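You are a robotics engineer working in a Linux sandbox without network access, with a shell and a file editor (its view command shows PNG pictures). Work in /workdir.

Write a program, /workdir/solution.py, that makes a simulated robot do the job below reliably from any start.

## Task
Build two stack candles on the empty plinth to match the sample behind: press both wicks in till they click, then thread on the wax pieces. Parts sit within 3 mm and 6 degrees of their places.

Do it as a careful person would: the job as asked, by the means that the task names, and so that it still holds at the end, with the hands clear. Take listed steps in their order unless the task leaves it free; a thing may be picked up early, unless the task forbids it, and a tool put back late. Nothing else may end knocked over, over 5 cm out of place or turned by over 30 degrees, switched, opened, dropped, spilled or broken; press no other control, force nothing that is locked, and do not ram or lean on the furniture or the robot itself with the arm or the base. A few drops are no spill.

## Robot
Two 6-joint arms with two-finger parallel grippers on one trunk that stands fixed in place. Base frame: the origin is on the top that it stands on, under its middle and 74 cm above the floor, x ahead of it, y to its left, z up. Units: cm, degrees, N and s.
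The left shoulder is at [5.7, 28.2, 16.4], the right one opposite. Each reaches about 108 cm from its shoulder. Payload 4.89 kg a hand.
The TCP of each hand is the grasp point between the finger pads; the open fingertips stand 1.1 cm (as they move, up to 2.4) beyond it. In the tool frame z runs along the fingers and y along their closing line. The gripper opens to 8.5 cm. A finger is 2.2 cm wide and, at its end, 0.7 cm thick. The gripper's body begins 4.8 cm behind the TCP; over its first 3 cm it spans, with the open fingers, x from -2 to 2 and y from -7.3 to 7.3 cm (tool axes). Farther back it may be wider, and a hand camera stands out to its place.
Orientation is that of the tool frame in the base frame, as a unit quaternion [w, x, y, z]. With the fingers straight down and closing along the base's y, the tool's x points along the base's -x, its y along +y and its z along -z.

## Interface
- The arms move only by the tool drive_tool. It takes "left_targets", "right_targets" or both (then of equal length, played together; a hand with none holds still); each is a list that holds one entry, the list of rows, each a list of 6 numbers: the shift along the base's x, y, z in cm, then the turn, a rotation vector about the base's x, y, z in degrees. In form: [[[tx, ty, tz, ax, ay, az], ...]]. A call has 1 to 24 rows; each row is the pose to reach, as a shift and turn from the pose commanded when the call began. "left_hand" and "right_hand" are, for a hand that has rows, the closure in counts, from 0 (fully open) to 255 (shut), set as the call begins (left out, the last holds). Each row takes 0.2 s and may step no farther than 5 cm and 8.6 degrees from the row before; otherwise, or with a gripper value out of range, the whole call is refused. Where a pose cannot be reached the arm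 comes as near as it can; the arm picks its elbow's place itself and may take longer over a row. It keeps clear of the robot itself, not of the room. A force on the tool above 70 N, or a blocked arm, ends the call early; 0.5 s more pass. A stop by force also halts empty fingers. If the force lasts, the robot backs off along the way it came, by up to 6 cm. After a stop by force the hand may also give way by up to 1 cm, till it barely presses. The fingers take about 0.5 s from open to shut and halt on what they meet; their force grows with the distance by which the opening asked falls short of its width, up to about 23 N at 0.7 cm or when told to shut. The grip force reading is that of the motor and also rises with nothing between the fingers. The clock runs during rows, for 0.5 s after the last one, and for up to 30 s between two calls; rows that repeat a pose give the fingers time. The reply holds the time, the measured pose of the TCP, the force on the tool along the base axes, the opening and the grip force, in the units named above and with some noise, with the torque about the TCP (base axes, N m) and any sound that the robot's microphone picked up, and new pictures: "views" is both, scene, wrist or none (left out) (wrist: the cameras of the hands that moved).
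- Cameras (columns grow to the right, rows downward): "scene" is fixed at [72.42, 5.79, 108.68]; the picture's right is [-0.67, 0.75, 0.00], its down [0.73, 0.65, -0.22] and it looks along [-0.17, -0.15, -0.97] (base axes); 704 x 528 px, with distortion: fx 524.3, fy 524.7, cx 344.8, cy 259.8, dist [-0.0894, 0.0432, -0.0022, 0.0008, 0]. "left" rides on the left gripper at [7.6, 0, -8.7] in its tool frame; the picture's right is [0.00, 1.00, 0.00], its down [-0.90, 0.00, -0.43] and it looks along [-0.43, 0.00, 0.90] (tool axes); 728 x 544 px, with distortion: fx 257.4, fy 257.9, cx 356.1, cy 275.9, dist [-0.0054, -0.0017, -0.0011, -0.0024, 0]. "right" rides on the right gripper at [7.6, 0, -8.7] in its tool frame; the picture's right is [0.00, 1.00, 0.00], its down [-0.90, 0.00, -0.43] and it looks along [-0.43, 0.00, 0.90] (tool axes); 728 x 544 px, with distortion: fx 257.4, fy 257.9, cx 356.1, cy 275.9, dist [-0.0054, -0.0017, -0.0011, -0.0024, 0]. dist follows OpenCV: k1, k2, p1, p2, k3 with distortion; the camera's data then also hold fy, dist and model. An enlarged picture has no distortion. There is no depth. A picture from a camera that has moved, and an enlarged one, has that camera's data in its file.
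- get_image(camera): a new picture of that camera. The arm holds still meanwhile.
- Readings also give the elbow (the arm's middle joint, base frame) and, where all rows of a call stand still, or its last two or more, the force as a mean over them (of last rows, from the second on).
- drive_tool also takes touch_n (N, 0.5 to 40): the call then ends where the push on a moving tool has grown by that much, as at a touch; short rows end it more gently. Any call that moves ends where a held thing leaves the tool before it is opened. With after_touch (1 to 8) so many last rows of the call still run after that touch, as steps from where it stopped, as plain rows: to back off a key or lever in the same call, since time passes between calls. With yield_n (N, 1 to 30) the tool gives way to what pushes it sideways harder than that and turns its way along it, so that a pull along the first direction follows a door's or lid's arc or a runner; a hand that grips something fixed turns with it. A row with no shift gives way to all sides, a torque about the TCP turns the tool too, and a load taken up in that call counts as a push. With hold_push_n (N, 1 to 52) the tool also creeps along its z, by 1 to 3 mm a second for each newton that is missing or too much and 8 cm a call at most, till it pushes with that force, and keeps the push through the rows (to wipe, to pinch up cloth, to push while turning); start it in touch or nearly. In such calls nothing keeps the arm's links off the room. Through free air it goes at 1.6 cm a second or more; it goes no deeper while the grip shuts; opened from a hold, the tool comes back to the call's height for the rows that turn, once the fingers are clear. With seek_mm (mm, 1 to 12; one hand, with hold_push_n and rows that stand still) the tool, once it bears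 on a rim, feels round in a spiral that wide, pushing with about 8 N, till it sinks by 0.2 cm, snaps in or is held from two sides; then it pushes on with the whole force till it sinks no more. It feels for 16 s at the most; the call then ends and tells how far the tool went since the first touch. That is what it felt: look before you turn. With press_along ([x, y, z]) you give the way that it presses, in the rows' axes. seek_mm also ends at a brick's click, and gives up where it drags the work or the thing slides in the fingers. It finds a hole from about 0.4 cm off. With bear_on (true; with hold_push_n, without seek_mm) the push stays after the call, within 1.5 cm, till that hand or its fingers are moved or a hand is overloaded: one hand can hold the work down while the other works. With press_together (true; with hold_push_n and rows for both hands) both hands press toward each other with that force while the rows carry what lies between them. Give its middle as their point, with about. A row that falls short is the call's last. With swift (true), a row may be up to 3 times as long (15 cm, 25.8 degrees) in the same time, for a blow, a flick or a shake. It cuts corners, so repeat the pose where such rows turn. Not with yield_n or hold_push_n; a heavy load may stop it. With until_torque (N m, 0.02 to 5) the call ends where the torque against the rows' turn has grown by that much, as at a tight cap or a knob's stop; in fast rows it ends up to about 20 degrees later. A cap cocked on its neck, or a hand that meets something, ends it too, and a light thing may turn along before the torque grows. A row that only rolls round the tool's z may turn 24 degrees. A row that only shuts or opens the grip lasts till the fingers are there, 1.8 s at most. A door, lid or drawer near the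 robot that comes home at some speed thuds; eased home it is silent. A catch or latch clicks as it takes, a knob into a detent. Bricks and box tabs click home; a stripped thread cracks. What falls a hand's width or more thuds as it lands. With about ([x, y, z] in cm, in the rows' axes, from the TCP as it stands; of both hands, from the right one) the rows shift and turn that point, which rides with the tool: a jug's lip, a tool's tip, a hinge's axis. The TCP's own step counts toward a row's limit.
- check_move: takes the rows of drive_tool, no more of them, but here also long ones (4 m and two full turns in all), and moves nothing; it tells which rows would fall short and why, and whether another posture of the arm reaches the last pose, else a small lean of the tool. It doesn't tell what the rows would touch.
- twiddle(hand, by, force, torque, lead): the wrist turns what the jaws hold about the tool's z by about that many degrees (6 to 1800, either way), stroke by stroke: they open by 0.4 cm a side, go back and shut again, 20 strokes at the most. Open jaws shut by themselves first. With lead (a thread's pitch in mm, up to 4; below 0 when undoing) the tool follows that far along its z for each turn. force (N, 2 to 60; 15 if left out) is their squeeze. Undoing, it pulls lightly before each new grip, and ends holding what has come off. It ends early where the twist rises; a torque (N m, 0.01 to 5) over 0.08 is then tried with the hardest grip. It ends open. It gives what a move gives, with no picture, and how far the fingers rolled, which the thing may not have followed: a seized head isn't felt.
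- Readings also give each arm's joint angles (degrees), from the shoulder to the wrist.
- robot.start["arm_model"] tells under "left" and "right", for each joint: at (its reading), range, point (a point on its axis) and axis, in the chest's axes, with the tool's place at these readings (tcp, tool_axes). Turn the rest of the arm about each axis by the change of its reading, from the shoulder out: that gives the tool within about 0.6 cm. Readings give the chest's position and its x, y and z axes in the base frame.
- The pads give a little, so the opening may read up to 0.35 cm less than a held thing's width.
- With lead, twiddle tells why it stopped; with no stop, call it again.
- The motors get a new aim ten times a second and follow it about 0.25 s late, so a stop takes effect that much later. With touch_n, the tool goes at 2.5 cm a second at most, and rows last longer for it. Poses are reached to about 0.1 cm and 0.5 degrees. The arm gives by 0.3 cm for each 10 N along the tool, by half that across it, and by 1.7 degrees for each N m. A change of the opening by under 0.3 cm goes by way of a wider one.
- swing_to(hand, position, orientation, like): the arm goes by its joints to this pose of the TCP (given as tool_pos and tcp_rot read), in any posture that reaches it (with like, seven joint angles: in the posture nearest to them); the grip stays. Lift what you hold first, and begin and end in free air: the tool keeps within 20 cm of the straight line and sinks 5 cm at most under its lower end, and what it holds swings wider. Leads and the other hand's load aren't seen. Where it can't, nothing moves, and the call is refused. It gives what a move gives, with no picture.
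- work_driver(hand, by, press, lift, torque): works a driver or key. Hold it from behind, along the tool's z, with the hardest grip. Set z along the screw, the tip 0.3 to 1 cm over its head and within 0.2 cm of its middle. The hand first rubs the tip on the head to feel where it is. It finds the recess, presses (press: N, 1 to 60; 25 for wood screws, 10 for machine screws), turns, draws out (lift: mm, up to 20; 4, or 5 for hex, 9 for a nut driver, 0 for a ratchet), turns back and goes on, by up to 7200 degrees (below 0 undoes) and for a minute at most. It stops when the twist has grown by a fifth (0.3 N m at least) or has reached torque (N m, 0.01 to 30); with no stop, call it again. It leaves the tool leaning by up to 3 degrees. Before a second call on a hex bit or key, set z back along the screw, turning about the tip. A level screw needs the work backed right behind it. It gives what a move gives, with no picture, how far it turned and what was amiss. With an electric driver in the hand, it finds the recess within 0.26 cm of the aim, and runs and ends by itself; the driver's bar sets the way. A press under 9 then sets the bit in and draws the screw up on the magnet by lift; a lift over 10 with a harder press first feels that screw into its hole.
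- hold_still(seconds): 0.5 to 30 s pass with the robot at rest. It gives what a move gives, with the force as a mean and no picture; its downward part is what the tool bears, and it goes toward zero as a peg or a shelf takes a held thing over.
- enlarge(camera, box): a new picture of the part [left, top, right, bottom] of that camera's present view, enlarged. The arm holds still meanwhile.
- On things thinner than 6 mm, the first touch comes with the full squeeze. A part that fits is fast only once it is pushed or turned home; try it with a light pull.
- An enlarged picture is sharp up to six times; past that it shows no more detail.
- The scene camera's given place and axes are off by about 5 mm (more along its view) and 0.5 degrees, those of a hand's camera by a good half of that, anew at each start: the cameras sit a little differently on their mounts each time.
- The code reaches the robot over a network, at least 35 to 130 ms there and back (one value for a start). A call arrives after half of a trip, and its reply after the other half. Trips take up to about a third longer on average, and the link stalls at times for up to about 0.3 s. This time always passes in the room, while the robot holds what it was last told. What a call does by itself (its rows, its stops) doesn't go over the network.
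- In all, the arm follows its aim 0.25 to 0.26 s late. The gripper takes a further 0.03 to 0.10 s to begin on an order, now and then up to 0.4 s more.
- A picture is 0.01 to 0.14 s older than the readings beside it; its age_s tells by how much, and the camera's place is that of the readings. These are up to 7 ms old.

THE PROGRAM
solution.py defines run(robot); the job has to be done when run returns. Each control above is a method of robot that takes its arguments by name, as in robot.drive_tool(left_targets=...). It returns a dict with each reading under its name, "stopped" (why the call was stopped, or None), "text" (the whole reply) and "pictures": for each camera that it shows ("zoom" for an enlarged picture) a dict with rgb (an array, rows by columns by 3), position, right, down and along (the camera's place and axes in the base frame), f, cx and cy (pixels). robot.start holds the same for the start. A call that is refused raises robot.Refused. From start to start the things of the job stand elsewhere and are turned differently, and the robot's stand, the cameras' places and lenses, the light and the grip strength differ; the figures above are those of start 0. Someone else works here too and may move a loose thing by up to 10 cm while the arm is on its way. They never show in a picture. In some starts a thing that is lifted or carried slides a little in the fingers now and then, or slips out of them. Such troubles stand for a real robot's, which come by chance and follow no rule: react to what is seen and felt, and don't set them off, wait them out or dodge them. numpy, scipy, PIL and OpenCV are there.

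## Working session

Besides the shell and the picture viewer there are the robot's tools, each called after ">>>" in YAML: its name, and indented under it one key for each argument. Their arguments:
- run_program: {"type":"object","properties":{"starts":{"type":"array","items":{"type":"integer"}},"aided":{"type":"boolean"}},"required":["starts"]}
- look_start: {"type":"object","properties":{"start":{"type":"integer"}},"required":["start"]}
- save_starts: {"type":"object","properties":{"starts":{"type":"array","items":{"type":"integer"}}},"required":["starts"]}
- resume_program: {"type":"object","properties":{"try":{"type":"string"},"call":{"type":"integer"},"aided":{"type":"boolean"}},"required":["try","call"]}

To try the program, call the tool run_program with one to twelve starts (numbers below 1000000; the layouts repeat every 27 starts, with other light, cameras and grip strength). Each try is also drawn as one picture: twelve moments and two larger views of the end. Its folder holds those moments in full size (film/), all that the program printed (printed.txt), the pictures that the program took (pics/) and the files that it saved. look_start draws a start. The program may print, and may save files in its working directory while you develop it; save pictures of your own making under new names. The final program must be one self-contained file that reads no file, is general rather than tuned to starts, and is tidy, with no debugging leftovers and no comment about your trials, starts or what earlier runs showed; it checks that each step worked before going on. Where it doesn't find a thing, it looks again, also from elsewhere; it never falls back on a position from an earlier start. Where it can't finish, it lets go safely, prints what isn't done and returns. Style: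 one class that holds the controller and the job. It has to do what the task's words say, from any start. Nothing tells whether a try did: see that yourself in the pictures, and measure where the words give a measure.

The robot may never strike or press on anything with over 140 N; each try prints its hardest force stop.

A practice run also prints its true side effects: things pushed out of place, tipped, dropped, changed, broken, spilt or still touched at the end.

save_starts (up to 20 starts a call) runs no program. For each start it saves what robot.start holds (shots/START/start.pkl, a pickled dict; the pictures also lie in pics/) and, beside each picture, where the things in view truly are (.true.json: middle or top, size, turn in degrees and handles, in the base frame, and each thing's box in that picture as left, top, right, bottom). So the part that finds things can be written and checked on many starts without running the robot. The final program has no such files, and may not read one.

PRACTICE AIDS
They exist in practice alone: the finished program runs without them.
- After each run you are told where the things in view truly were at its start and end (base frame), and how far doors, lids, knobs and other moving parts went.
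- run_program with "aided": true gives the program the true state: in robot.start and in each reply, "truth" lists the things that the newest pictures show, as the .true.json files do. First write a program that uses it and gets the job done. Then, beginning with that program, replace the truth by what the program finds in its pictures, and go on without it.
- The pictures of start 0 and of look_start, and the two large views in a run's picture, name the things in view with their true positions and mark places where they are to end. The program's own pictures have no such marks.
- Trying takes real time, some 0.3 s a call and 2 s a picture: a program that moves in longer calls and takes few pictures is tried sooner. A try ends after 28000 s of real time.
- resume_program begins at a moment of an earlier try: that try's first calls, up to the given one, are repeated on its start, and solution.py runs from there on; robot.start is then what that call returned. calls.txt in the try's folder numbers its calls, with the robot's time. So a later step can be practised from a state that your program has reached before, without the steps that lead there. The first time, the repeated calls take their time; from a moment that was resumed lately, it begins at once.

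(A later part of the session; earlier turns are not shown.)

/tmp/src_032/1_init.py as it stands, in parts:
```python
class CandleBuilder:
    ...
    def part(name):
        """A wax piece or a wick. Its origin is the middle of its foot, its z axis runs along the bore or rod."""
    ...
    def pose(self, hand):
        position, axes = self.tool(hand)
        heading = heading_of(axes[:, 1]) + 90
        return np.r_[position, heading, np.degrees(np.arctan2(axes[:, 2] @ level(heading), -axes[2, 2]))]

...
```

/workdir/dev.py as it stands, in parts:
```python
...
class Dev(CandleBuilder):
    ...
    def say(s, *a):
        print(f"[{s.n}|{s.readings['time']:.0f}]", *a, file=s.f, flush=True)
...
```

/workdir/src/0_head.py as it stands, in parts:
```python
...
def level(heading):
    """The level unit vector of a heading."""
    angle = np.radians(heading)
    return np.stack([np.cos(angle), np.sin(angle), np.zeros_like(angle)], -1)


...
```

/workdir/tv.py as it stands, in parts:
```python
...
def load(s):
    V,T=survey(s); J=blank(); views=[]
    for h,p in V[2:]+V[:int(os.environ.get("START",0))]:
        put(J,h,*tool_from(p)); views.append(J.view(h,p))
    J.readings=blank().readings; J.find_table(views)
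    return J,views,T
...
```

View /workdir/runs/033_start26/film.png

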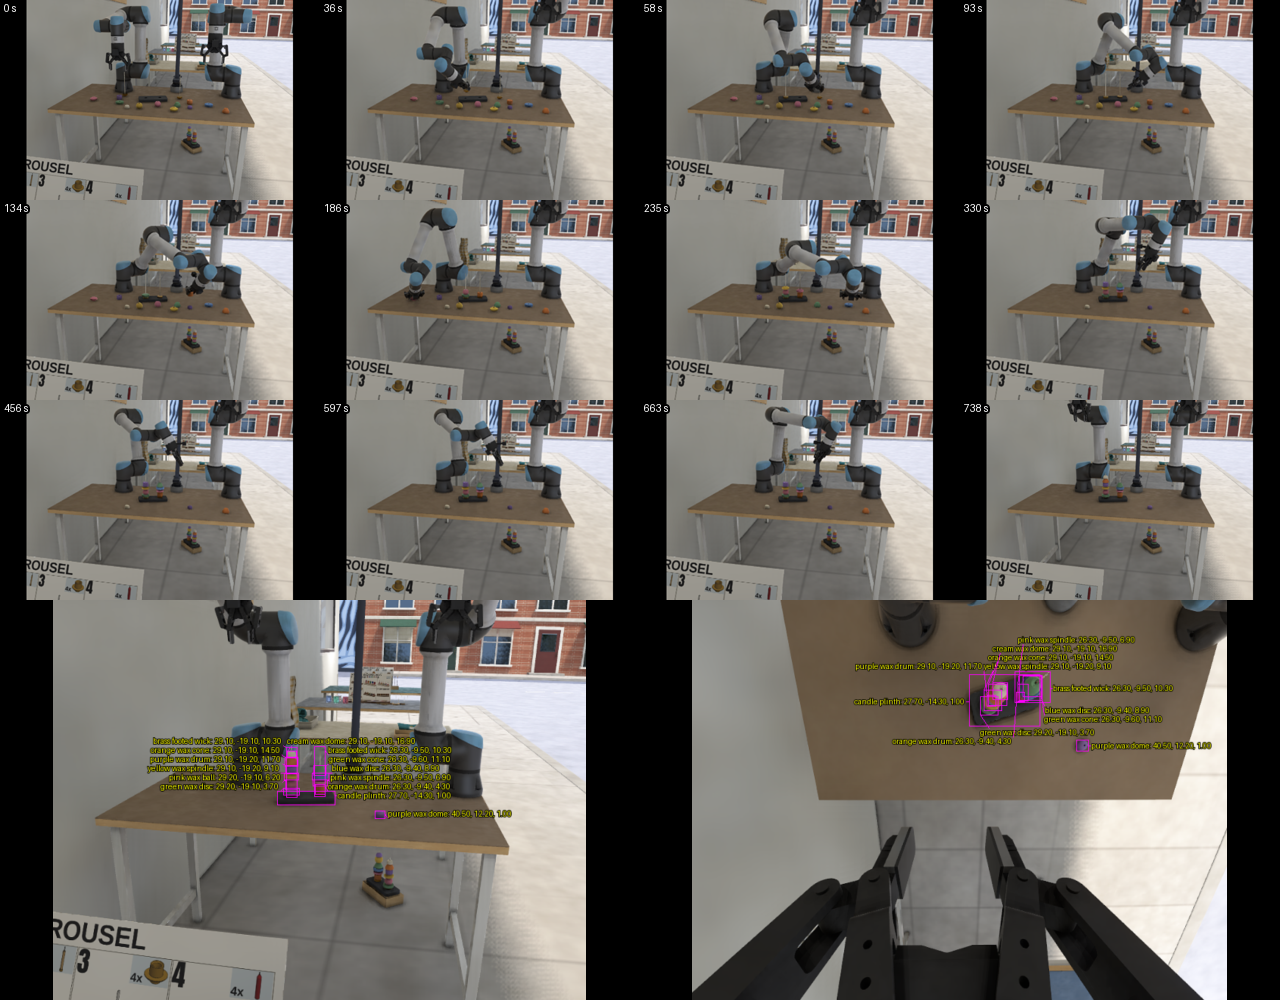

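```bash
cd /workdir && sed -n 1,30p runs/033_start19/log.txt | cut -c1-200; echo; grep -n -B4 -A8 "pop" runs/033_start23/log.txt | cut -c1-200; echo; grep -n -B4 -A8 "pop" runs/033_start8/log.txt | cut -c1-200; echo; grep -n -B4 -A8 "pop" runs/033_start7/log.txt | cut -c1-200
```

```text
[14|17] == wick 0
[14|17]  grasp [46.3 -5.1  0. ] right True [135.  50.] room 1.4
[18|26]  search [46.3 -5.1  0. ]
[33|42]  found [46.4 -5.1  0. ] err [ 0.01  0.13 -0.05] tilt 0.0/0
[33|42]  look False moved [0.15 0.07 0.  ] err [ 0.01  0.13 -0.05] tilt 0.0/0
[33|42]  grasp [46.4 -5.1  0. ] right True [135.  50.] room 1.4
[36|48]  search [46.4 -5.1  0. ]
[51|64]  found [46.4 -5.1  0. ] err [ 0.    0.14 -0.05] tilt 0.0/0
[51|64]  look False moved [-0.01  0.   -0.  ] err [ 0.    0.14 -0.05] tilt 0.0/0
[51|64]  grasp [46.4 -5.1  0. ] left True [210.  50.] room 0.4
[58|76]  look True moved [-0.19 -0.1  -0.  ] err [-0.19  0.04 -0.05] tilt 0.0/0
[60|78]  look True moved [-0.12  0.01  0.  ] err [-0.31  0.05 -0.05] tilt 0.0/0
[68|88]  hold True d [-0.16 -0.17 -0.06] lean [-0.   0.1] o 0.71 h 0.00 r 0.76 w 3.76 err [-0.13  0.19 -0.02] tilt 0.2/0
[68|88]  target [38.12 -0.46 -0.08] off [0.1  0.05] lean 0.0 h 0.71 r 0.00 heading 210 []
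[70|91]  align 1 [0.01 0.01] [38.88 -0.2   6.48] lean 0.2
[72|96]    heard snap
[72|96]    touch 2.5 True [38.86, -0.19, 4.59] [0.1, 2.3, -2.8] 3.76
[72|96]  let go at [ 0.1   0.06 -0.02]
[75|98]  seated True 0 err [-0.19  0.09 -0.05] tilt 0.0/0
[75|98] == wick 1
[75|98]  grasp [31.6 28.5 -0. ] left True [225.  50.] room 2.3
[78|104]  look True moved [-0.08 -0.05  0.  ] err [-0.15  0.02 -0.05] tilt 0.0/0
[80|105]  look True moved [-0.17 -0.05  0.  ] err [-0.31 -0.02 -0.05] tilt 0.0/0
[88|116]  hold True d [ 0.07 -0.16 -0.39] lean [ 0. -1.] o 0.78 h 0.00 r 0.75 w 3.76 err [-0.11  0.19 -0.18] tilt 1.2/1
[88|116]  target [36.48  9.41 -0.06] off [0.03 0.05] lean 0.0 h 0.83 r 0.00 heading 210 []
[91|121]  align 2 [-0.   -0.03] [37.46  9.68  6.64] lean 0.3
[93|124]    touch 2.5 True [37.4, 9.75, 5.24] [0.0, -1.1, -1.0] 3.76
[100|130]    heard snap
[100|130]  pressed 7 4.76 [0.7, 0.8, -2.3] [-0.15, -0.11, -0.01]
[100|130]  let go at [ 0.    0.07 -0.17]

120-[301|421]  look True moved [ 0.08  0.03 -0.  ] err [ 0.08  0.18 -0.  ] tilt 0.0/0
121-[309|434]  hold True d [ 0.16 -0.11 -0.06] lean [0.3 0.9] o 0.82 h 0.73 r 0.00 w 3.13 err [0.1  0.22 0.06] tilt 0.8/2
122-[309|434]  target [ 24.78 -18.19  19.3 ] off [-0.07  0.03] lean 0.0 h 0.00 r 0.67 heading 210 [([24.8, -18.4, 10.3], 0)]
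123-[312|438]  align 2 [-0.02  0.02] [ 25.8  -17.66  23.23] lean 0.2
124:[313|440]    heard pop
125-[315|444]    touch 2.5 True [25.84, -17.63, 18.77] [0.4, 0.3, -0.1] 3.06
126-[316|445]    heard snap
127-[316|445]  pressed 1 18.76 [-0.6, -0.2, 4.4] [-0.08, 0.01, -0.02]
128-[316|445]  let go at [-0.04  0.07  0.14]
129-[319|447]  seated True 0 err [0.15 0.17 0.  ] tilt 0.0/0
130-[325|453]  seated True 6 err [0.15 0.17 0.  ] tilt 0.0/0
131-[331|458]  seated True 6 err [ 0.04  0.1  -0.  ] tilt 0.0/0

105-[302|420]  look True moved [0.08 0.12 0.  ] err [0.15 0.02 0.  ] tilt 0.0/0
106-[310|432]  hold True d [-0.33 -0.08  0.07] lean [0.1 0.6] o 0.49 h 0.58 r 0.00 w 3.59 err [0.33 0.   0.16] tilt 0.4/3
107-[310|432]  target [32.26 -4.02 19.3 ] off [ 0.2  -0.07] lean 0.0 h 0.00 r 0.92 heading 165 [([32.0, -4.0, 10.3], 0)]
108-[316|440]  align 5 [-0.01  0.01] [32.84 -4.22 23.26] lean 0.1
109:[317|442]    heard pop
110-[319|449]    heard snap
111-[319|449]    touch 2.5 True [32.86, -4.25, 13.08] [0.4, -0.6, 1.4] 3.59
112-[319|449]  let go at [ 0.22 -0.1   0.21]
113-[322|451]  seated True 0 err [0.16 0.06 0.  ] tilt 0.0/0
114-[322|451] == yellow ball 1
115-[322|451]  grasp [ 43.5 -14.   -0. ] left True [180.  50.] room 1.8
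116-[326|455]  look True moved [0.18 0.01 0.  ] err [0.21 0.04 0.  ] tilt 0.0/0
117-[334|468]  hold True d [-0.01 -0.04 -0.  ] lean [-0.2  0.3] o 0.66 h 0.79 r 0.00 w 4.02 err [0.25 0.03 0.05] tilt 0.4/0

67-[176|231]  look True moved [ 0.01 -0.07 -0.  ] err [ 0.02  0.01 -0.  ] tilt 0.0/0
68-[184|244]  hold True d [ 0.04  0.03 -0.09] lean [ 0.  -0.9] o 0.85 h 0.74 r 0.00 w 4.78 err [ 0.03 -0.   -0.03] tilt 0.8/1
69-[184|244]  target [43.67 13.03 19.3 ] off [ 0.14 -0.02] lean 0.0 h 0.00 r 0.92 heading 165 [([43.6, 13.0, 10.3], 0)]
70-[186|246]  align 1 [ 0.01 -0.  ] [44.47 12.81 23.2 ] lean 0.1
71:[187|248]    heard pop
72-[189|256]    heard snap
73-[189|256]    touch 2.5 True [44.53, 12.8, 10.45] [-0.3, 0.2, 1.1] 4.78
74-[189|256]  let go at [ 0.2  -0.02 -0.04]
75-[192|259]  seated True 0 err [-0.17  0.05  0.  ] tilt 0.0/0
76-[192|259] == blue disc 1
77-[192|259]  grasp [56.3 32.8  0. ] left True [180.  50.] room 2.8
78-[196|263]  look True moved [-0.02 -0.03 -0.  ] err [-0.03  0.03  0.  ] tilt 0.0/0
79-[204|276]  hold True d [-0.18  0.05  0.  ] lean [-0.1 -0.2] o 0.73 h 0.82 r 0.00 w 5.49 err [ 0.01 -0.17 -0.03] tilt 0.4/0
```

```bash
cd /workdir && cat src/2_vision.py src/3_find.py
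```

```text
    # ---- Pictures ----

    def photo(self, hand, box=None):
        """A new view from a hand's camera, whole or enlarged."""
        if box is None:
            return self.view(hand, self.ask("get_image", camera=hand)["pictures"][hand])
        return self.view(hand, self.ask("enlarge", camera=hand, box=box)["pictures"]["zoom"])

    def view(self, hand, picture):
        """A picture without distortion, with its camera and the colour label of each pixel."""
        rgb = np.asarray(picture["rgb"], np.float32)
        focal = np.array([picture["f"], picture.get("fy", picture["f"])], float)
        centre = np.array([picture["cx"], picture["cy"]], float)
        if picture.get("dist") is not None:
            matrix = np.array([[focal[0], 0, centre[0]], [0, focal[1], centre[1]], [0, 0, 1]])
            maps = cv2.initUndistortRectifyMap(
                matrix, np.array(picture["dist"], float), None, matrix, rgb.shape[1::-1], cv2.CV_32FC1)
            rgb = cv2.remap(rgb, *maps, cv2.INTER_CUBIC, borderMode=cv2.BORDER_REPLICATE).clip(0, 255)
        view = SimpleNamespace(
            hand=hand, rgb=rgb, focal=focal, centre=centre, tool=self.tool(hand),
            given=(np.array(picture["position"], float),
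                   np.array([picture[axis] for axis in ("right", "down", "along")], float)))
        self.mount(view)
        self.label_colours(view)
        spheres = self.hand_spheres(hand)
        spheres = spheres[spheres[:, 2] > -8]
        centres = view.tool[0] + spheres[:, :3] @ view.tool[1].T
        view.free = self.blot(view, np.ones_like(view.light), centres, spheres[:, 3])
        return view

    def label_colours(self, view):
        """Give a view its colour labels, its brightness relative to the table and its thin pale streaks."""
        red, green, blue = cv2.split(np.log(cv2.GaussianBlur(view.rgb, (3, 3), 0.6) + 3))
        thin = cv2.morphologyEx(blue, cv2.MORPH_TOPHAT, np.ones((7, 7)))
        red, blue, light = red - green, blue - green, (red + green + blue) / 3
        if view.hand not in self.table_tone:
            # Of all that fills much of the middle of the first view, the table is warmest in colour.
            pixels = self.project(view, grid((10, 50), (-35, 35)))[0]
            tones = np.array([self.sample(image, pixels).ravel() for image in (red, blue, light)])
            warmth = tones[0] - tones[1]
            self.table_tone[view.hand] = np.median(tones[:, abs(warmth - np.percentile(warmth, 80)) < 0.12], 1)
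        table_red, table_blue, table_light = self.table_tone[view.hand]
        distances = [(red - table_red - r) ** 2 + (blue - table_blue - b) ** 2 for r, b in TONES.values()]
        view.label = np.argmin(distances, 0).astype(np.uint8)
        table = light[view.label == LABELS["table"]]
        view.light = light - (np.median(table) if table.size > 5000 else table_light)
        view.label[(view.label == LABELS["cream"]) & (view.light < -0.2)] = LABELS["grey"]
        view.streaks = cv2.dilate((thin * (view.label <= LABELS["cream"]) / 0.25).clip(0, 1), np.ones((3, 3)))

    def mount(self, view):
        """Put the view's camera where the calibration says that it truly sits."""
        shift, turn = self.mounts[view.hand].reshape(2, 3) @ view.tool[1].T
        view.origin = view.given[0] + shift
        view.axes = view.given[1] @ Rotation.from_rotvec(turn).as_matrix().T

    @staticmethod
    def project(view, points):
        """Pixels of points, and how many pixels a centimetre takes there."""
        local = (points - view.origin) @ view.axes.T
        depth = np.maximum(local[..., 2:], 0.5)
        return local[..., :2] / depth * view.focal + view.centre, view.focal[0] / depth[..., 0]

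    @staticmethod
    def sample(image, pixels):
        """An image's values at a 2D array of pixels; zero outside it."""
        return cv2.remap(image, pixels.clip(-9, 9999).astype(np.float32), None, cv2.INTER_LINEAR)

    def blot(self, view, image, centres, radii):
        """Clear an image where spheres show in it."""
        for centre, radius in zip(centres, radii):
            pixel, scale = self.project(view, centre)
            if view.focal[0] / scale > 2 * radius:
                cv2.circle(image, tuple(pixel.astype(int)), int(1.15 * radius * scale) + 1, 0, -1)
        return image

    # ---- Fitting models to pictures ----

    @staticmethod
    def model(points=(), colour=None, holes=(), rod=()):
        """What shows of a thing: a coloured convex body, holes (centre, radius, facing), a rod."""
        return SimpleNamespace(points=np.array(points), colour=colour, holes=holes, rod=np.array(rod))

    def model_of(self, part):
        points = np.concatenate([radius * circle(48) + height * UP for radius, height in PROFILES[part.shape]])
        if part.shape == "wick":
            return self.model(points, part.colour, rod=np.linspace(3, WICK_LENGTH - 1, 24))
        rims = [(part.height * UP, rim, 1) for rim in TOP_RIMS.get(part.shape, (MOUTH_RADIUS,))]
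        return self.model(points, part.colour, [(0 * UP, MOUTH_RADIUS, -1), *rims])

    def features(self, view, model, origin, axes):
        """Points on the edges of a model as a view would show it, with their normals in the picture."""
        if len(model.points):
            points = origin + model.points @ axes.T
            pixels = self.project(view, points)[0]
            hull = cv2.convexHull(pixels.astype(np.float32), returnPoints=False)[:, 0]
            hull = np.r_[hull, hull[0]]
            sides = np.diff(pixels[hull], axis=0)
            run = np.r_[0, np.cumsum(np.linalg.norm(sides, axis=1))]
            stops = (np.arange(48) + 0.5) / 48 * run[-1]
            normals = unit(sides[np.searchsorted(run, stops).clip(1) - 1]) @ [[0, -1], [1, 0]]
            yield "outline", np.stack([np.interp(stops, run, row) for row in points[hull].T], 1), normals
        for centre, radius, facing in model.holes:
            centre = origin + axes @ centre
            if facing * unit(view.origin - centre) @ axes[:, 2] > 0.4:
                points = centre + radius * circle(24) @ axes.T
                pixels, scale = self.project(view, points)
                along = unit(np.roll(pixels, -1, 0) - np.roll(pixels, 1, 0))
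                if radius * scale[0] > 2.5:
                    yield "hole", points, -facing * along @ [[0, -1], [1, 0]]
        if len(model.rod):
            points = origin + model.rod[:, None] * axes[:, 2]
            along = unit(self.project(view, points + 0.1 * axes[:, 2])[0] - self.project(view, points)[0])
            yield "rod", points, along @ [[0, -1], [1, 0]]

    def edges(self, view, kind, colour, points, normals, reach):
        """For each point, how many pixels along its normal the edge truly lies, and if there is one."""
        pixels, scale = self.project(view, points)
        span = int(2 * min(reach * np.median(scale), 60)) + 4
        half_rod = np.clip(np.round(2 * ROD_RADIUS * scale), 2, 40).astype(int) if kind == "rod" else 0
        pad = int(np.max(half_rod)) + 5
        steps = np.arange(-span - pad, span + pad + 1) / 2
        line = pixels[:, None] + normals[:, None] * steps[:, None]
        rgb = cv2.GaussianBlur(self.sample(view.rgb, line), (5, 1), 1.0)
        slope = np.gradient(rgb, axis=1) * 2
        strength = np.linalg.norm(slope, axis=2)
        rows, middle = np.arange(len(points))[:, None], np.arange(pad, pad + 2 * span + 1)
        label = cv2.remap(view.label, line.clip(-9, 9999).astype(np.float32), None, cv2.INTER_NEAREST)
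        if kind == "outline":
            own = cv2.blur((label == LABELS[colour]).astype(np.float32), (3, 1))
            strength, gate = strength[:, middle], own[:, middle - 4] * (1.1 - own[:, middle + 4])
        elif kind == "hole":
            strength = np.maximum(slope.mean(2), -0.5 * slope.mean(2))[:, middle] * 4
            gate = np.ones_like(strength)
        else:
            strength = np.sqrt(strength[rows, middle - half_rod[:, None]] * strength[rows, middle + half_rod[:, None]])
            gate = (label[:, middle] <= LABELS["cream"]) * (rgb[:, middle, 2] > 70) * 1.0
        score = strength * cv2.dilate(gate, np.ones((1, 3)))
        best = score[:, 1:-1].argmax(1)[:, None] + 1
        before, peak, after = (strength[rows, best + step][:, 0] for step in (-1, 0, 1))
        fine = np.clip((after - before) / np.maximum(2 * (2 * peak - before - after), 1e-6), -1, 1)
        return (best[:, 0] + fine - span) / 2, score[rows, best][:, 0] > 4

    def fit(self, model, origin, axes, views, shift, turn=0.0, reach=(0.6, 0.3, 0.15, 0.1), frame=np.eye(3)):
        """Move a model till its edges lie on those in the views.

        shift and turn tell how far off the given pose may be, along and about the frame's axes.
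        The result holds the pose, and for each kind of edge the share that was matched.
        """
        slack = np.maximum(np.r_[np.broadcast_to(shift, 3), np.radians(np.broadcast_to(turn, 3))], 1e-5)
        frame = np.kron(np.eye(2), frame)
        prior = frame / slack ** 2 @ frame.T
        pivot = model.points.mean(0) if len(model.points) else np.zeros(3)
        moved, shares = np.zeros(6), {}
        for distance in reach:
            rows, gaps, weights, sizes, kinds = [], [], [], [], []
            middle = origin + axes @ pivot
            for view in views:
                for kind, points, normals in self.features(view, model, origin, axes):
                    pixels, scale = self.project(view, points)
                    seen = self.sample(view.free, pixels[None])[0] > 0.9
                    if seen.sum() < 8:
                        continue
                    points, normals, pixels, scale = points[seen], normals[seen], pixels[seen], scale[seen]
                    gap, found = self.edges(view, kind, model.colour, points, normals, distance)
                    skew = ((pixels - view.centre) / view.focal * normals).sum(1)
                    pull = np.c_[normals, -skew] @ view.axes * scale[:, None]
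                    rows.append(np.c_[pull, np.cross(points - middle, pull)])
                    gaps.append(gap)
                    weights.append(found)
                    sizes.append(scale)
                    kinds += [kind] * len(gap)
            if not rows:
                break
            rows, gaps, found, scale = map(np.concatenate, (rows, gaps, weights, sizes))
            noise, step = 0.4 + 0.02 * scale, np.zeros(6)
            for tolerance in noise + np.outer((1, 0.4, 0.2), distance * scale):
                weight = found / (1 + ((gaps - rows @ step) / tolerance) ** 2) ** 2 / (2 * noise) ** 2
                step = np.linalg.solve(rows.T * weight @ rows + prior, rows.T * weight @ gaps - prior @ moved)
            moved += step
            axes = Rotation.from_rotvec(step[3:]).as_matrix() @ axes
            origin = middle + step[:3] - axes @ pivot
            match = found * np.exp(-((gaps - rows @ step) / (0.6 + 0.05 * scale)) ** 2)
            shares = {kind: match[np.array(kinds) == kind].sum() / (kinds.count(kind) + 4) for kind in set(kinds)}
        return SimpleNamespace(origin=origin, axes=axes, sought=set(shares),
                               **{kind: shares.get(kind, 0.0) for kind in ("outline", "hole", "rod")})

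    # ---- Finding things ----

    def overhead(self, views, images, height):
        """The mean of the views' images on a level plane, as a map of the table."""
        total, count = 0, 0.5
        for view, image in zip(views, images):
            pixels = self.project(view, TABLE + height * UP)[0]
            total = total + self.sample(np.float32(image) * view.free, pixels)
            count = count + self.sample(view.free, pixels)
        return total / count

    @staticmethod
    def best_placing(maps, masks_of, area):
        """Where in an area, and how turned, a pattern of masks matches maps of the table best."""
        best = (-np.inf, 0 * UP, np.eye(3))
        for heading in np.arange(0.0, 360, 5):
            axes = turned(heading)
            masks = masks_of(grid((-13, 13.1), (-13, 13.1)) @ axes)
            score = sum(cv2.filter2D(chart, -1, np.float32(mask / mask.sum())) for chart, mask in zip(maps, masks))
            score[~area] = -np.inf
            if score.max() > best[0]:
                best = score.max(), TABLE.reshape(-1, 3)[score.argmax()], axes
        return best

    def find_table(self, views):
        """Note the table's rectangle, with its x axis along the longer sides."""
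        bare = self.overhead(views, [view.label == LABELS["table"] for view in views], 0) > 0.5
        bare = cv2.morphologyEx(np.uint8(bare), cv2.MORPH_OPEN, np.ones((13, 13)))
        if not bare.any():
            raise RuntimeError("the table is not in sight")
        centre, size, heading = cv2.minAreaRect(np.float32(TABLE[bare > 0][:, :2]))
        self.table = SimpleNamespace(origin=np.r_[centre, 0], axes=turned(heading + 90 * (size[1] > size[0])),
                                     half=np.array([max(size), min(size)]) / 2)

    def inset(self, points):
        """How far points lie inside the table's edges."""
        return (self.table.half - abs((points - self.table.origin) @ self.table.axes[:, :2])).min(-1)

    def find_sample(self, views):
        """Note where the sample stands, if it is on the table."""
        candles = [list(map(self.part, names)) for names in CANDLES]
        maps = []
        for pieces in candles:
            heights = SAMPLE_STAND[2] + SEAT + np.cumsum([0] + [piece.height for piece in pieces])
            for piece, height in zip(pieces, heights):
                piece.origin = height * UP
            maps.append(sum(self.overhead(views, [view.label == LABELS[piece.colour] for view in views],
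                                          piece.origin[2]) for piece in pieces) / 12)
        score, origin, axes = self.best_placing(
            maps, lambda local: np.linalg.norm(local - SOCKETS[:, None, None], axis=-1) < 1.6, self.inset(TABLE) > -5)
        if score > 0.25:
            self.stand = SimpleNamespace(origin=origin, axes=axes)
            self.sample_parts = []
            for pieces, socket in zip(candles, SOCKETS):
                wick = self.part("yellow wick")
                wick.origin = (SAMPLE_STAND[2] + SEAT - wick.height) * UP
                for part in [wick, *pieces]:
                    part.origin = part.origin + origin + axes @ socket
                    self.sample_parts.append(part)

    def find_plinth(self, views):
        """Find the plinth, with its first socket on the side of the sample's first candle."""
        images = [(view.label == LABELS["grey"]) * np.sign(-0.1 - view.light) - (view.label == LABELS["table"])
                  for view in views]
        dark = self.overhead(views, images, PLINTH[2] / 2)
        if self.stand:
            dark[prism_gap((TABLE - self.stand.origin) @ self.stand.axes, SAMPLE_STAND, 0) <= 0] = -0.5
        area = self.inset(TABLE) > 0
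        if self.plinth:
            area &= np.linalg.norm(TABLE - self.plinth.origin, axis=2) < 20

        def masks_of(local):
            gap = prism_gap(local, PLINTH, 1.0)
            return gap < -0.3, abs(gap - 1.7) < 1

        built = [[part for part in candle if part.placed] for candle in self.candles]
        corners = circle(24) + np.sign(level(np.arange(24) * 15 + 1.0)) * (np.array(PLINTH) - 1)
        holes = [(socket + (PLINTH[2] - SOCKET_BEVEL) * UP, SOCKET_RADIUS, 1)
                 for socket, parts in zip(SOCKETS, built) if not parts]
        model = self.model(np.r_[corners, corners + PLINTH[2] * UP], "grey", holes)
        before = self.plinth or self.stand
        for _ in range(4):
            score, origin, axes = self.best_placing([dark, -0.5 * dark], masks_of, area)
            if axes[:, 0] @ (before.axes[:, 0] if before else [0, 1, 0]) < 0:
                axes = axes * [-1, -1, 1]
            fit = self.fit(model, origin, axes, views, (1, 1, 0), (0, 0, 5), reach=(1, 0.6, 0.3, 0.15))
            tops = [(parts[-1], fit.origin + fit.axes @ socket + parts[-1].origin[2] * UP)
                    for socket, parts in zip(SOCKETS, built) if parts]
            if score > 0.4 and (fit.hole > 0.4 or not holes) and all(self.shows(views, *top) for top in tops):
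                self.note_plinth(fit.origin, fit.axes)
                return True
            area &= np.linalg.norm(TABLE - origin, axis=2) > PLINTH[1]
        return False

    def note_plinth(self, origin, axes):
        """Note the plinth's place, and with it that of all that is built on it."""
        self.plinth = SimpleNamespace(origin=origin, axes=axes)
        for number, candle in enumerate(self.candles):
            for part in candle:
                if part.placed:
                    part.origin = self.seat_of(part, number)

    def shows(self, views, part, origin):
        """Whether any view has a part's colour where its top would be if it stood at a point."""
        face = origin + 0.7 * part.radius * circle(24)[None] + (part.height + part.waist) / 2 * UP
        return any(self.sample(np.float32(view.label == LABELS[part.colour]), self.project(view, face)[0]).mean() > 0.3
                   for view in views)

    def socket(self, number):
        """The point on the table under a socket."""
        return self.plinth.origin + self.plinth.axes @ SOCKETS[number]

    def ground(self, point):
        """The height of what a part at this place would rest on."""
        local = (point * [1, 1, 0] - self.plinth.origin) @ self.plinth.axes
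        return PLINTH[2] * (prism_gap(local, PLINTH, 1.0) < 0)

    def known_parts(self, but=()):
        return [part for part in self.parts + self.sample_parts
                if part.origin is not None and not any(part is other for other in but)]

    def hiding(self, view, parts):
        """A copy of a view in which these parts count as out of sight."""
        free = self.blot(view, view.free.copy(), map(middle_of, parts), [part.radius + 0.3 for part in parts])
        return SimpleNamespace(**{**vars(view), "free": free})

    def spots(self, parts, views, near=0, within=np.inf):
        """Places on the table that show the colour of these parts."""
        chart = self.overhead(views, [view.label == LABELS[parts[0].colour] for view in views], 1.3) ** 2
        chart = cv2.GaussianBlur(chart, (0, 0), 2) - cv2.GaussianBlur(chart, (0, 0), 8)
        peaks = (chart == cv2.dilate(chart, np.ones((9, 9)))) & (chart > 0.04)
        peaks &= (self.inset(TABLE) > 0) & (np.linalg.norm(TABLE - near, axis=2) < within)
        return TABLE[peaks][np.argsort(-chart[peaks])[:len(parts) + 4]]

    def calibrate(self, views):
        """Find how the cameras sit on their mounts, so that all sightings of each piece agree."""
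        sightings = []
        for colour in dict.fromkeys(part.colour for part in self.parts):
            parts = [part for part in self.parts if part.colour == colour and part.shape != "wick"]
            for spot in self.spots(parts, views):
                fits = [[self.fit(self.model_of(part), spot, np.eye(3), [view], (1, 1, 0)) for view in views]
                        for part in parts]
                best = np.argmax([sum(fit.outline for fit in row) for row in fits])
                height, mark = parts[best].height / 2, len(sightings)
                for view, fit in zip(views, fits[best]):
                    if fit.outline > 0.55:
                        ray = unit((fit.origin + height * UP - view.origin) @ view.axes.T @ view.given[1])
                        sightings.append((view.hand == "left", mark, height, view.given[0], ray, view.tool[1]))
        if len(sightings) < 8:
            return
        left, mark, height, origin, ray, tool = map(np.array, zip(*sightings))
        mark = np.unique(mark, return_inverse=True)[1]
        weight = ray[:, 2] ** 2 / (0.015 + 0.001 * (origin[:, 2] - height))

        def misfit(mounts):
            own = np.where(left[:, None], mounts[:6], mounts[6:])
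            start = origin + np.einsum("nij,nj->ni", tool, own[:, :3])
            way = ray + np.cross(np.einsum("nij,nj->ni", tool, own[:, 3:]), ray)
            spots = (start + way * ((height - start[:, 2]) / way[:, 2])[:, None]).T[:2]
            means = [np.bincount(mark, row * weight ** 2) / np.bincount(mark, weight ** 2) for row in spots]
            errors = (spots - np.array(means)[:, mark]) * weight
            return np.r_[errors.ravel(), mounts / np.tile(np.repeat([0.25, 0.005], 3), 2)]

        mounts = least_squares(misfit, np.zeros(12), loss="soft_l1", x_scale="jac").x
        self.mounts = {"left": mounts[:6], "right": mounts[6:]}
        for view in views:
            self.mount(view)

    def resting(self, part, spot, views, tumbled, sought):
        """The pose in which a part at a spot fits the views best, with a score: none if it lies in another thing."""
        model = self.model_of(part)

        def laid(heading, lean):
            axes = leaning(heading, lean)
            height = self.ground(spot) - (model.points @ axes[2]).min()
            return (spot - axes[:, 2] * part.height / 2) * [1, 1, 0] + height * UP, axes

        poses = [(heading, lean) for lean in RESTING_LEANS[part.shape] * tumbled
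                 for heading in np.arange(0.0, 360 if lean < 180 else 1, 1.5 if part.shape == "wick" else 45)]
        if tumbled and part.shape == "wick":
            rods = np.array([origin + model.rod[:, None] * axes[:, 2] for origin, axes in starmap(laid, poses)])
            streaks = sum(self.sample(view.streaks, self.project(view, rods)[0]).mean(1) for view in views)
            poses = [poses[streaks.argmax()]]
        fits = [self.fit(model, *laid(heading, lean), views, (1.5, 1.5, 0), np.multiply((0, 3, 25), lean % 180 > 0),
                         (1.2, 0.8, 0.5, 0.3, 0.15, 0.1), turned(heading)) for heading, lean in [(0.0, 0), *poses]]

        def likeness(fit):
            alone = [self.fit(model, fit.origin, fit.axes, [view], 0.3, 0, (0.4, 0.2, 0.1)) for view in views]
            return sum(one.outline + one.rod + 0.4 * (one.hole - 0.5) * ("hole" in one.sought) for one in alone)

        fit = max(fits, key=likeness) if tumbled else fits[0]
        if part.shape not in ONE_WAY_UP and lean_of(fit.axes) > 90:
            fit.origin, fit.axes = fit.origin + part.height * fit.axes[:, 2], fit.axes * [1, -1, -1]
        if self.gaps(fit.origin + fit.axes[:, 2] * part.height / 2, sought).min() < 0.3:
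            fit.score = 0.0
        elif part.shape == "wick":
            fit.score = max(min(one.outline + 0.15, one.rod + 0.1) for one in fits)
        else:
            fit.score = max(max(one.outline, (one.outline + one.hole) / 2) for one in fits)
        return fit

    def find_parts(self, parts, views, tumbled=False, **area):
        """Note where these parts are, and return those that the views don't show."""
        missing, least = [], 0.3 if tumbled and len(views) > 3 else 0.4
        for colour in dict.fromkeys(part.colour for part in parts):
            alike = [part for part in parts if part.colour == colour]
            others = [other for other in self.known_parts(alike) if other.colour == colour]
            masked = [self.hiding(view, others) for view in views]
            spots = self.spots(alike, masked, **area)
            fits = [[self.resting(part, spot, masked, tumbled, alike) for spot in spots] for part in alike]
            scores = np.array([[fit.score for fit in row] + [least] * len(alike) for row in fits])
            for part, row, choice in zip(alike, fits, linear_sum_assignment(-scores)[1]):
                if choice < len(row):
                    part.origin, part.axes = row[choice].origin, row[choice].axes
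                else:
                    missing.append(part)
        return missing
```

```bash
cd /workdir; cat t_rel.py; cat build.sh; ls
```

```text
import re,glob,sys,numpy as np
R=[]
num=lambda s:np.array(s.split(']')[0].split(),float)
for run in sorted(glob.glob('runs/02[89]_*')+glob.glob('runs/03[02-9]_*')):
    try: L=open(run+'/log.txt').read().split('\n')
    except OSError: continue
    for i,l in enumerate(L):
        if '== ' in l: name=l.split('== ')[1]
        if ' grasp [' in l and 'NONE' not in l: hand=l.split('] ')[2].split()[0] if False else ('left' if ' left ' in l else 'right')
        if ' hold True' in l and 'wick' not in name and 'err' in l and ' target ' in L[i+1] and '([' in L[i+1] and ' align' in L[i+2]:
            t=L[i+1]; d=num(l.split(' d [')[1]); e=num(l.split('err [')[1]); lean=num(l.split('lean [')[1])
            tg=num(t.split('target [')[1]); tr=np.array(eval(t.split('[(')[1].split('],')[0]+']')); h=np.radians(float(t.split('heading ')[1].split()[0]))
            if float(l.split('/')[-1])%180>8 and float(l.split('/')[-1])<172: continue
            rel=(e-(tg-tr))[:2]; a=np.array([np.cos(h),np.sin(h)])
            pop=any('pop' in x for x in L[i+3:i+5])
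            R.append((run[5:],hand,name.split()[1],rel@a,rel@[-a[1],a[0]],e[2],d[2],np.hypot(*lean),pop))
A=np.array([r[3:] for r in R],float); print(len(R),'pops',A[:,5].sum(),'mean',A.mean(0).round(3),'sd',A.std(0).round(3))
for k in dict.fromkeys(r[2] for r in R):
    m=np.array([r[2]==k for r in R]); print(k,m.sum(),int(A[m,5].sum()),A[m,:5].mean(0).round(2),A[m,:5].std(0).round(2))
for k in dict.fromkeys(r[:2] for r in R):
    m=np.array([r[:2]==k for r in R])
    if m.sum()>3: print(*k,m.sum(),int(A[m,5].sum()),A[m,:4].mean(0).round(2),A[m,:4].std(0).round(2))
print(np.corrcoef(A.T).round(2)[:2])
for r in R:
    if r[-1]: print(r[:3],np.round(r[3:8],2))
#!/bin/bash
cd /workdir; cat src/*.py > solution.py
[ -n "$1" ] && cat dev.py >> solution.py
[ -n "$2" ] && cat $2 >> solution.py
python -m py_compile solution.py && wc -l solution.py
__pycache__
base.py
build.sh
col.py
col2.py
data.py
dev.py
ed.py
exp.py
mont.py
pics
runs
shots
solution.py
src
start0
survey.py
t1.py
t14.py
t16.py
t_T.py
t_bore.py
t_dbg.py
t_dome.py
t_find.py
t_hold.py
t_pics.py
t_pl.py
t_plan.py
t_pop.py
t_rel.py
t_runs.py
t_seat.py
t_tab.py
t_tumble.py
t_tumble2.py
td.py
tp.py
tv.py
tv2.py
```

```bash
cd /workdir && cp -r src /tmp/src_033 && cat > exp.py <<'EOF'


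class Exp(Dev):
    count = 0
    def align(s, load, seat):
        global ENTRY
        if load.part.shape != "wick":
            s.count += 1
            ENTRY = (0.05, 0.25, 0.45)[(s.count + int(abs(s.plinth.origin[0]) * 10)) % 3]
            a = np.random.default_rng(s.count + int(abs(s.plinth.origin[1]) * 100)).uniform(0, 360)
            seat = seat + 0.2 * level(a)
            s.say(" EXP entry", ENTRY, "dir", round((a - s.pose(load.hand)[3]) % 360)); s.sounds += str(int(ENTRY * 10))
        super().align(load, seat)


def run(robot):
    Exp(robot).run()
EOF
./build.sh dev exp.py
```

```text
1415 solution.py
```

>>> run_program:
  starts: [1,2,4]
  aided: true

```text
start 1: the program ran to its end; ended at 555 s after 387 calls; force stops 0; side effects: none; picture: runs/034_start1/film.png
truly, at the start (base frame, cm): candle plinth middle [34.0, -12.8, 1.0], turned 85.0 degrees; green wax disc middle [53.6, -9.0, 0.8], turned -78.0 degrees; pink wax ball middle [33.0, 35.5, 1.7], turned 96.0 degrees; yellow wax spindle middle [54.1, 13.1, 1.2], turned 159.0 degrees; purple wax drum middle [30.0, -40.8, 1.4], turned -151.0 degrees; orange wax cone middle [51.4, 30.1, 1.4], turned -58.0 degrees; cream wax dome middle [46.8, 6.0, 1.0], turned 149.0 degrees; orange wax drum middle [59.4, 33.0, 1.4], turned 160.0 degrees; pink wax spindle middle [42.5, -40.4, 1.2], turned 158.0 degrees; blue wax disc middle [60.5, 21.0, 0.8], turned 6.0 degrees; green wax cone middle [54.5, -24.5, 1.4], turned 92.0 degrees; yellow wax ball middle [49.7, -33.4, 1.7], turned -169.0 degrees; purple wax dome middle [42.9, 17.5, 1.0], turned 13.0 degrees; brass footed wick middle [46.5, -24.5, 9.1], turned 85.0 degrees; brass footed wick middle [37.2, 10.0, 9.1],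 turned -140.0 degrees
truly, at the end (base frame, cm): candle plinth middle [34.0, -12.9, 1.0], turned 85.0 degrees; green wax disc middle [33.5, -17.9, 3.7], turned -83.0 degrees; pink wax ball middle [33.6, -17.9, 6.2], turned 108.0 degrees; yellow wax spindle middle [33.5, -17.9, 9.1], turned 166.0 degrees; purple wax drum middle [33.5, -17.8, 11.7], turned -163.0 degrees; orange wax cone middle [33.5, -17.8, 14.5], turned -58.0 degrees; cream wax dome middle [33.5, -17.8, 16.9], turned 151.0 degrees; orange wax drum middle [34.4, -7.8, 4.3], turned 160.0 degrees; pink wax spindle middle [34.5, -7.9, 6.9], turned -143.0 degrees; blue wax disc middle [34.5, -7.9, 8.9], turned 50.0 degrees; green wax cone middle [34.4, -7.8, 11.1], turned 94.0 degrees; yellow wax ball middle [34.5, -8.0, 14.2], turned -176.0 degrees; purple wax dome middle [34.5, -8.0, 16.9], turned 40.0 degrees; brass footed wick middle [33.5, -17.9, 10.3], turned 85.0 degrees; brass footed wick middle [34.5, -7.9, 10.3], turned -140.0 degrees
A wick came loose and has to be pressed home again.
A wick came loose and has to be pressed home again.
A wick came loose and has to be pressed home again.
A wick came loose and has to be pressed home again.
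Candle 1: done
Candle 2: done
|s.|s.|4ps.|0.t|M2.t|4p.Ps|0.t|2.t|4p.PPs|0.|2.|4ps.|0.|2. 387 calls 555 s 605 real

start 2: the program ran to its end; ended at 766 s after 553 calls; force stops 0; side effects: none; picture: runs/034_start2/film.png
truly, at the start (base frame, cm): candle plinth middle [30.0, -13.1, 1.0], turned 90.0 degrees; green wax disc middle [52.2, -32.8, 0.8], turned 26.0 degrees; pink wax ball middle [31.5, 27.5, 1.7], turned -8.0 degrees; yellow wax spindle middle [54.6, -1.4, 1.2], turned 127.0 degrees; purple wax drum middle [43.2, -37.9, 1.4], turned -132.0 degrees; orange wax cone middle [45.3, 21.5, 1.4], turned 125.0 degrees; cream wax dome middle [54.9, 6.7, 1.0], turned -30.0 degrees; orange wax drum middle [41.8, -10.0, 1.4], turned -175.0 degrees; pink wax spindle middle [51.0, -19.5, 1.2], turned 83.0 degrees; blue wax disc middle [44.7, 7.8, 0.8], turned 135.0 degrees; green wax cone middle [43.2, -21.0, 1.4], turned 110.0 degrees; yellow wax ball middle [51.3, -10.7, 1.7], turned 15.0 degrees; purple wax dome middle [54.7, 21.1, 1.0], turned 95.0 degrees; brass footed wick middle [36.2, -28.8, 9.1], turned 67.0 degrees; brass footed wick middle [35.4, 6.5, 9.1], turned -73.0 degrees
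truly, at the end (base frame, cm): candle plinth middle [30.1, -13.2, 1.0], turned 90.0 degrees; green wax disc middle [30.1, -18.2, 3.7], turned 40.0 degrees; pink wax ball middle [30.1, -18.1, 6.2], turned -9.0 degrees; yellow wax spindle middle [30.0, -18.2, 9.1], turned 125.0 degrees; purple wax drum middle [30.0, -18.1, 11.7], turned -139.0 degrees; orange wax cone middle [30.1, -18.2, 14.5], turned 112.0 degrees; cream wax dome middle [30.0, -18.3, 16.9], turned -29.0 degrees; orange wax drum middle [30.0, -8.2, 4.3], turned 177.0 degrees; pink wax spindle middle [30.0, -8.1, 6.9], turned 124.0 degrees; blue wax disc middle [30.1, -8.2, 8.9], turned 88.0 degrees; green wax cone middle [30.1, -8.3, 11.1], turned 122.0 degrees; yellow wax ball middle [30.2, -8.2, 14.2], turned 10.0 degrees; purple wax dome middle [30.1, -8.2, 16.9], turned 86.0 degrees; brass footed wick middle [30.0, -18.2, 10.3], turned 67.0 degrees; brass footed wick middle [30.1, -8.2, 10.3], turned -73.0 degrees
A wick came loose and has to be pressed home again.
A wick came loose and has to be pressed home again.
Trouble with the purple drum: the purple drum is nowhere to be seen
Trouble with the purple drum: the purple drum is nowhere to be seen
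A wick came loose and has to be pressed home again.
Candle 1: done
Candle 2: done
|s.|s.|0.t|2.t|4ps.|0.t|2.t|4.t|0.pPPs|SSS2.|4.|0.|2.|4p.s 553 calls 766 s 767 real

start 4: the program ran to its end; ended at 510 s after 374 calls; force stops 0; side effects: none; picture: runs/034_start4/film.png
truly, at the start (base frame, cm): candle plinth middle [30.7, -1.9, 1.0], turned 79.0 degrees; green wax disc middle [35.0, -18.8, 0.8], turned -28.0 degrees; pink wax ball middle [46.3, 23.0, 1.7], turned 100.0 degrees; yellow wax spindle middle [27.2, 34.3, 1.2], turned -114.0 degrees; purple wax drum middle [57.1, -34.8, 1.4], turned -140.0 degrees; orange wax cone middle [51.2, 5.5, 1.4], turned 129.0 degrees; cream wax dome middle [58.3, -26.0, 1.0], turned 154.0 degrees; orange wax drum middle [56.3, -1.8, 1.4], turned 17.0 degrees; pink wax spindle middle [44.3, -7.6, 1.2], turned 71.0 degrees; blue wax disc middle [56.1, 15.0, 0.8], turned 43.0 degrees; green wax cone middle [52.2, -44.5, 1.4], turned 154.0 degrees; yellow wax ball middle [42.6, -29.8, 1.7], turned -6.0 degrees; purple wax dome middle [34.2, 29.2, 1.0], turned -22.0 degrees; brass footed wick middle [22.3, -21.4, 9.1], turned 126.0 degrees; brass footed wick middle [26.7, 13.6, 9.1], turned 84.0 degrees
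truly, at the end (base frame, cm): candle plinth middle [30.7, -1.9, 1.0], turned 79.0 degrees; green wax disc middle [29.8, -6.9, 3.7], turned -31.0 degrees; pink wax ball middle [29.7, -6.9, 6.2], turned 110.0 degrees; yellow wax spindle middle [29.7, -6.8, 9.1], turned -125.0 degrees; purple wax drum middle [29.8, -6.9, 11.7], turned -143.0 degrees; orange wax cone middle [29.7, -6.9, 14.5], turned 121.0 degrees; cream wax dome middle [29.7, -6.9, 16.9], turned 165.0 degrees; orange wax drum middle [31.6, 2.9, 4.3], turned 8.0 degrees; pink wax spindle middle [31.5, 3.0, 6.9], turned 61.0 degrees; blue wax disc middle [31.6, 2.9, 8.9], turned 51.0 degrees; green wax cone middle [31.7, 3.0, 11.1], turned 160.0 degrees; yellow wax ball middle [31.5, 2.9, 14.2], turned -6.0 degrees; purple wax dome middle [31.5, 3.0, 16.9], turned 0.0 degrees; brass footed wick middle [29.8, -6.9, 10.3], turned 111.0 degrees; brass footed wick middle [31.6, 3.0, 10.3], turned 84.0 degrees
A wick came loose and has to be pressed home again.
Trouble with the purple dome: stopped in row 15 (right hand): the held thing left the tool; the commanded pose is now the measured one
The purple dome slipped out of the fingers.
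Trouble with the purple dome: no hand has room to grip the purple dome
A wick came loose and has to be pressed home again.
Candle 1: done
Candle 2: done
|s.|s.|0.t|2.t|4p.s|MM0.t|2.t|4.t|0.|2.|4.|0.|tXSS2.|4p.s 374 calls 510 s 514 real
```

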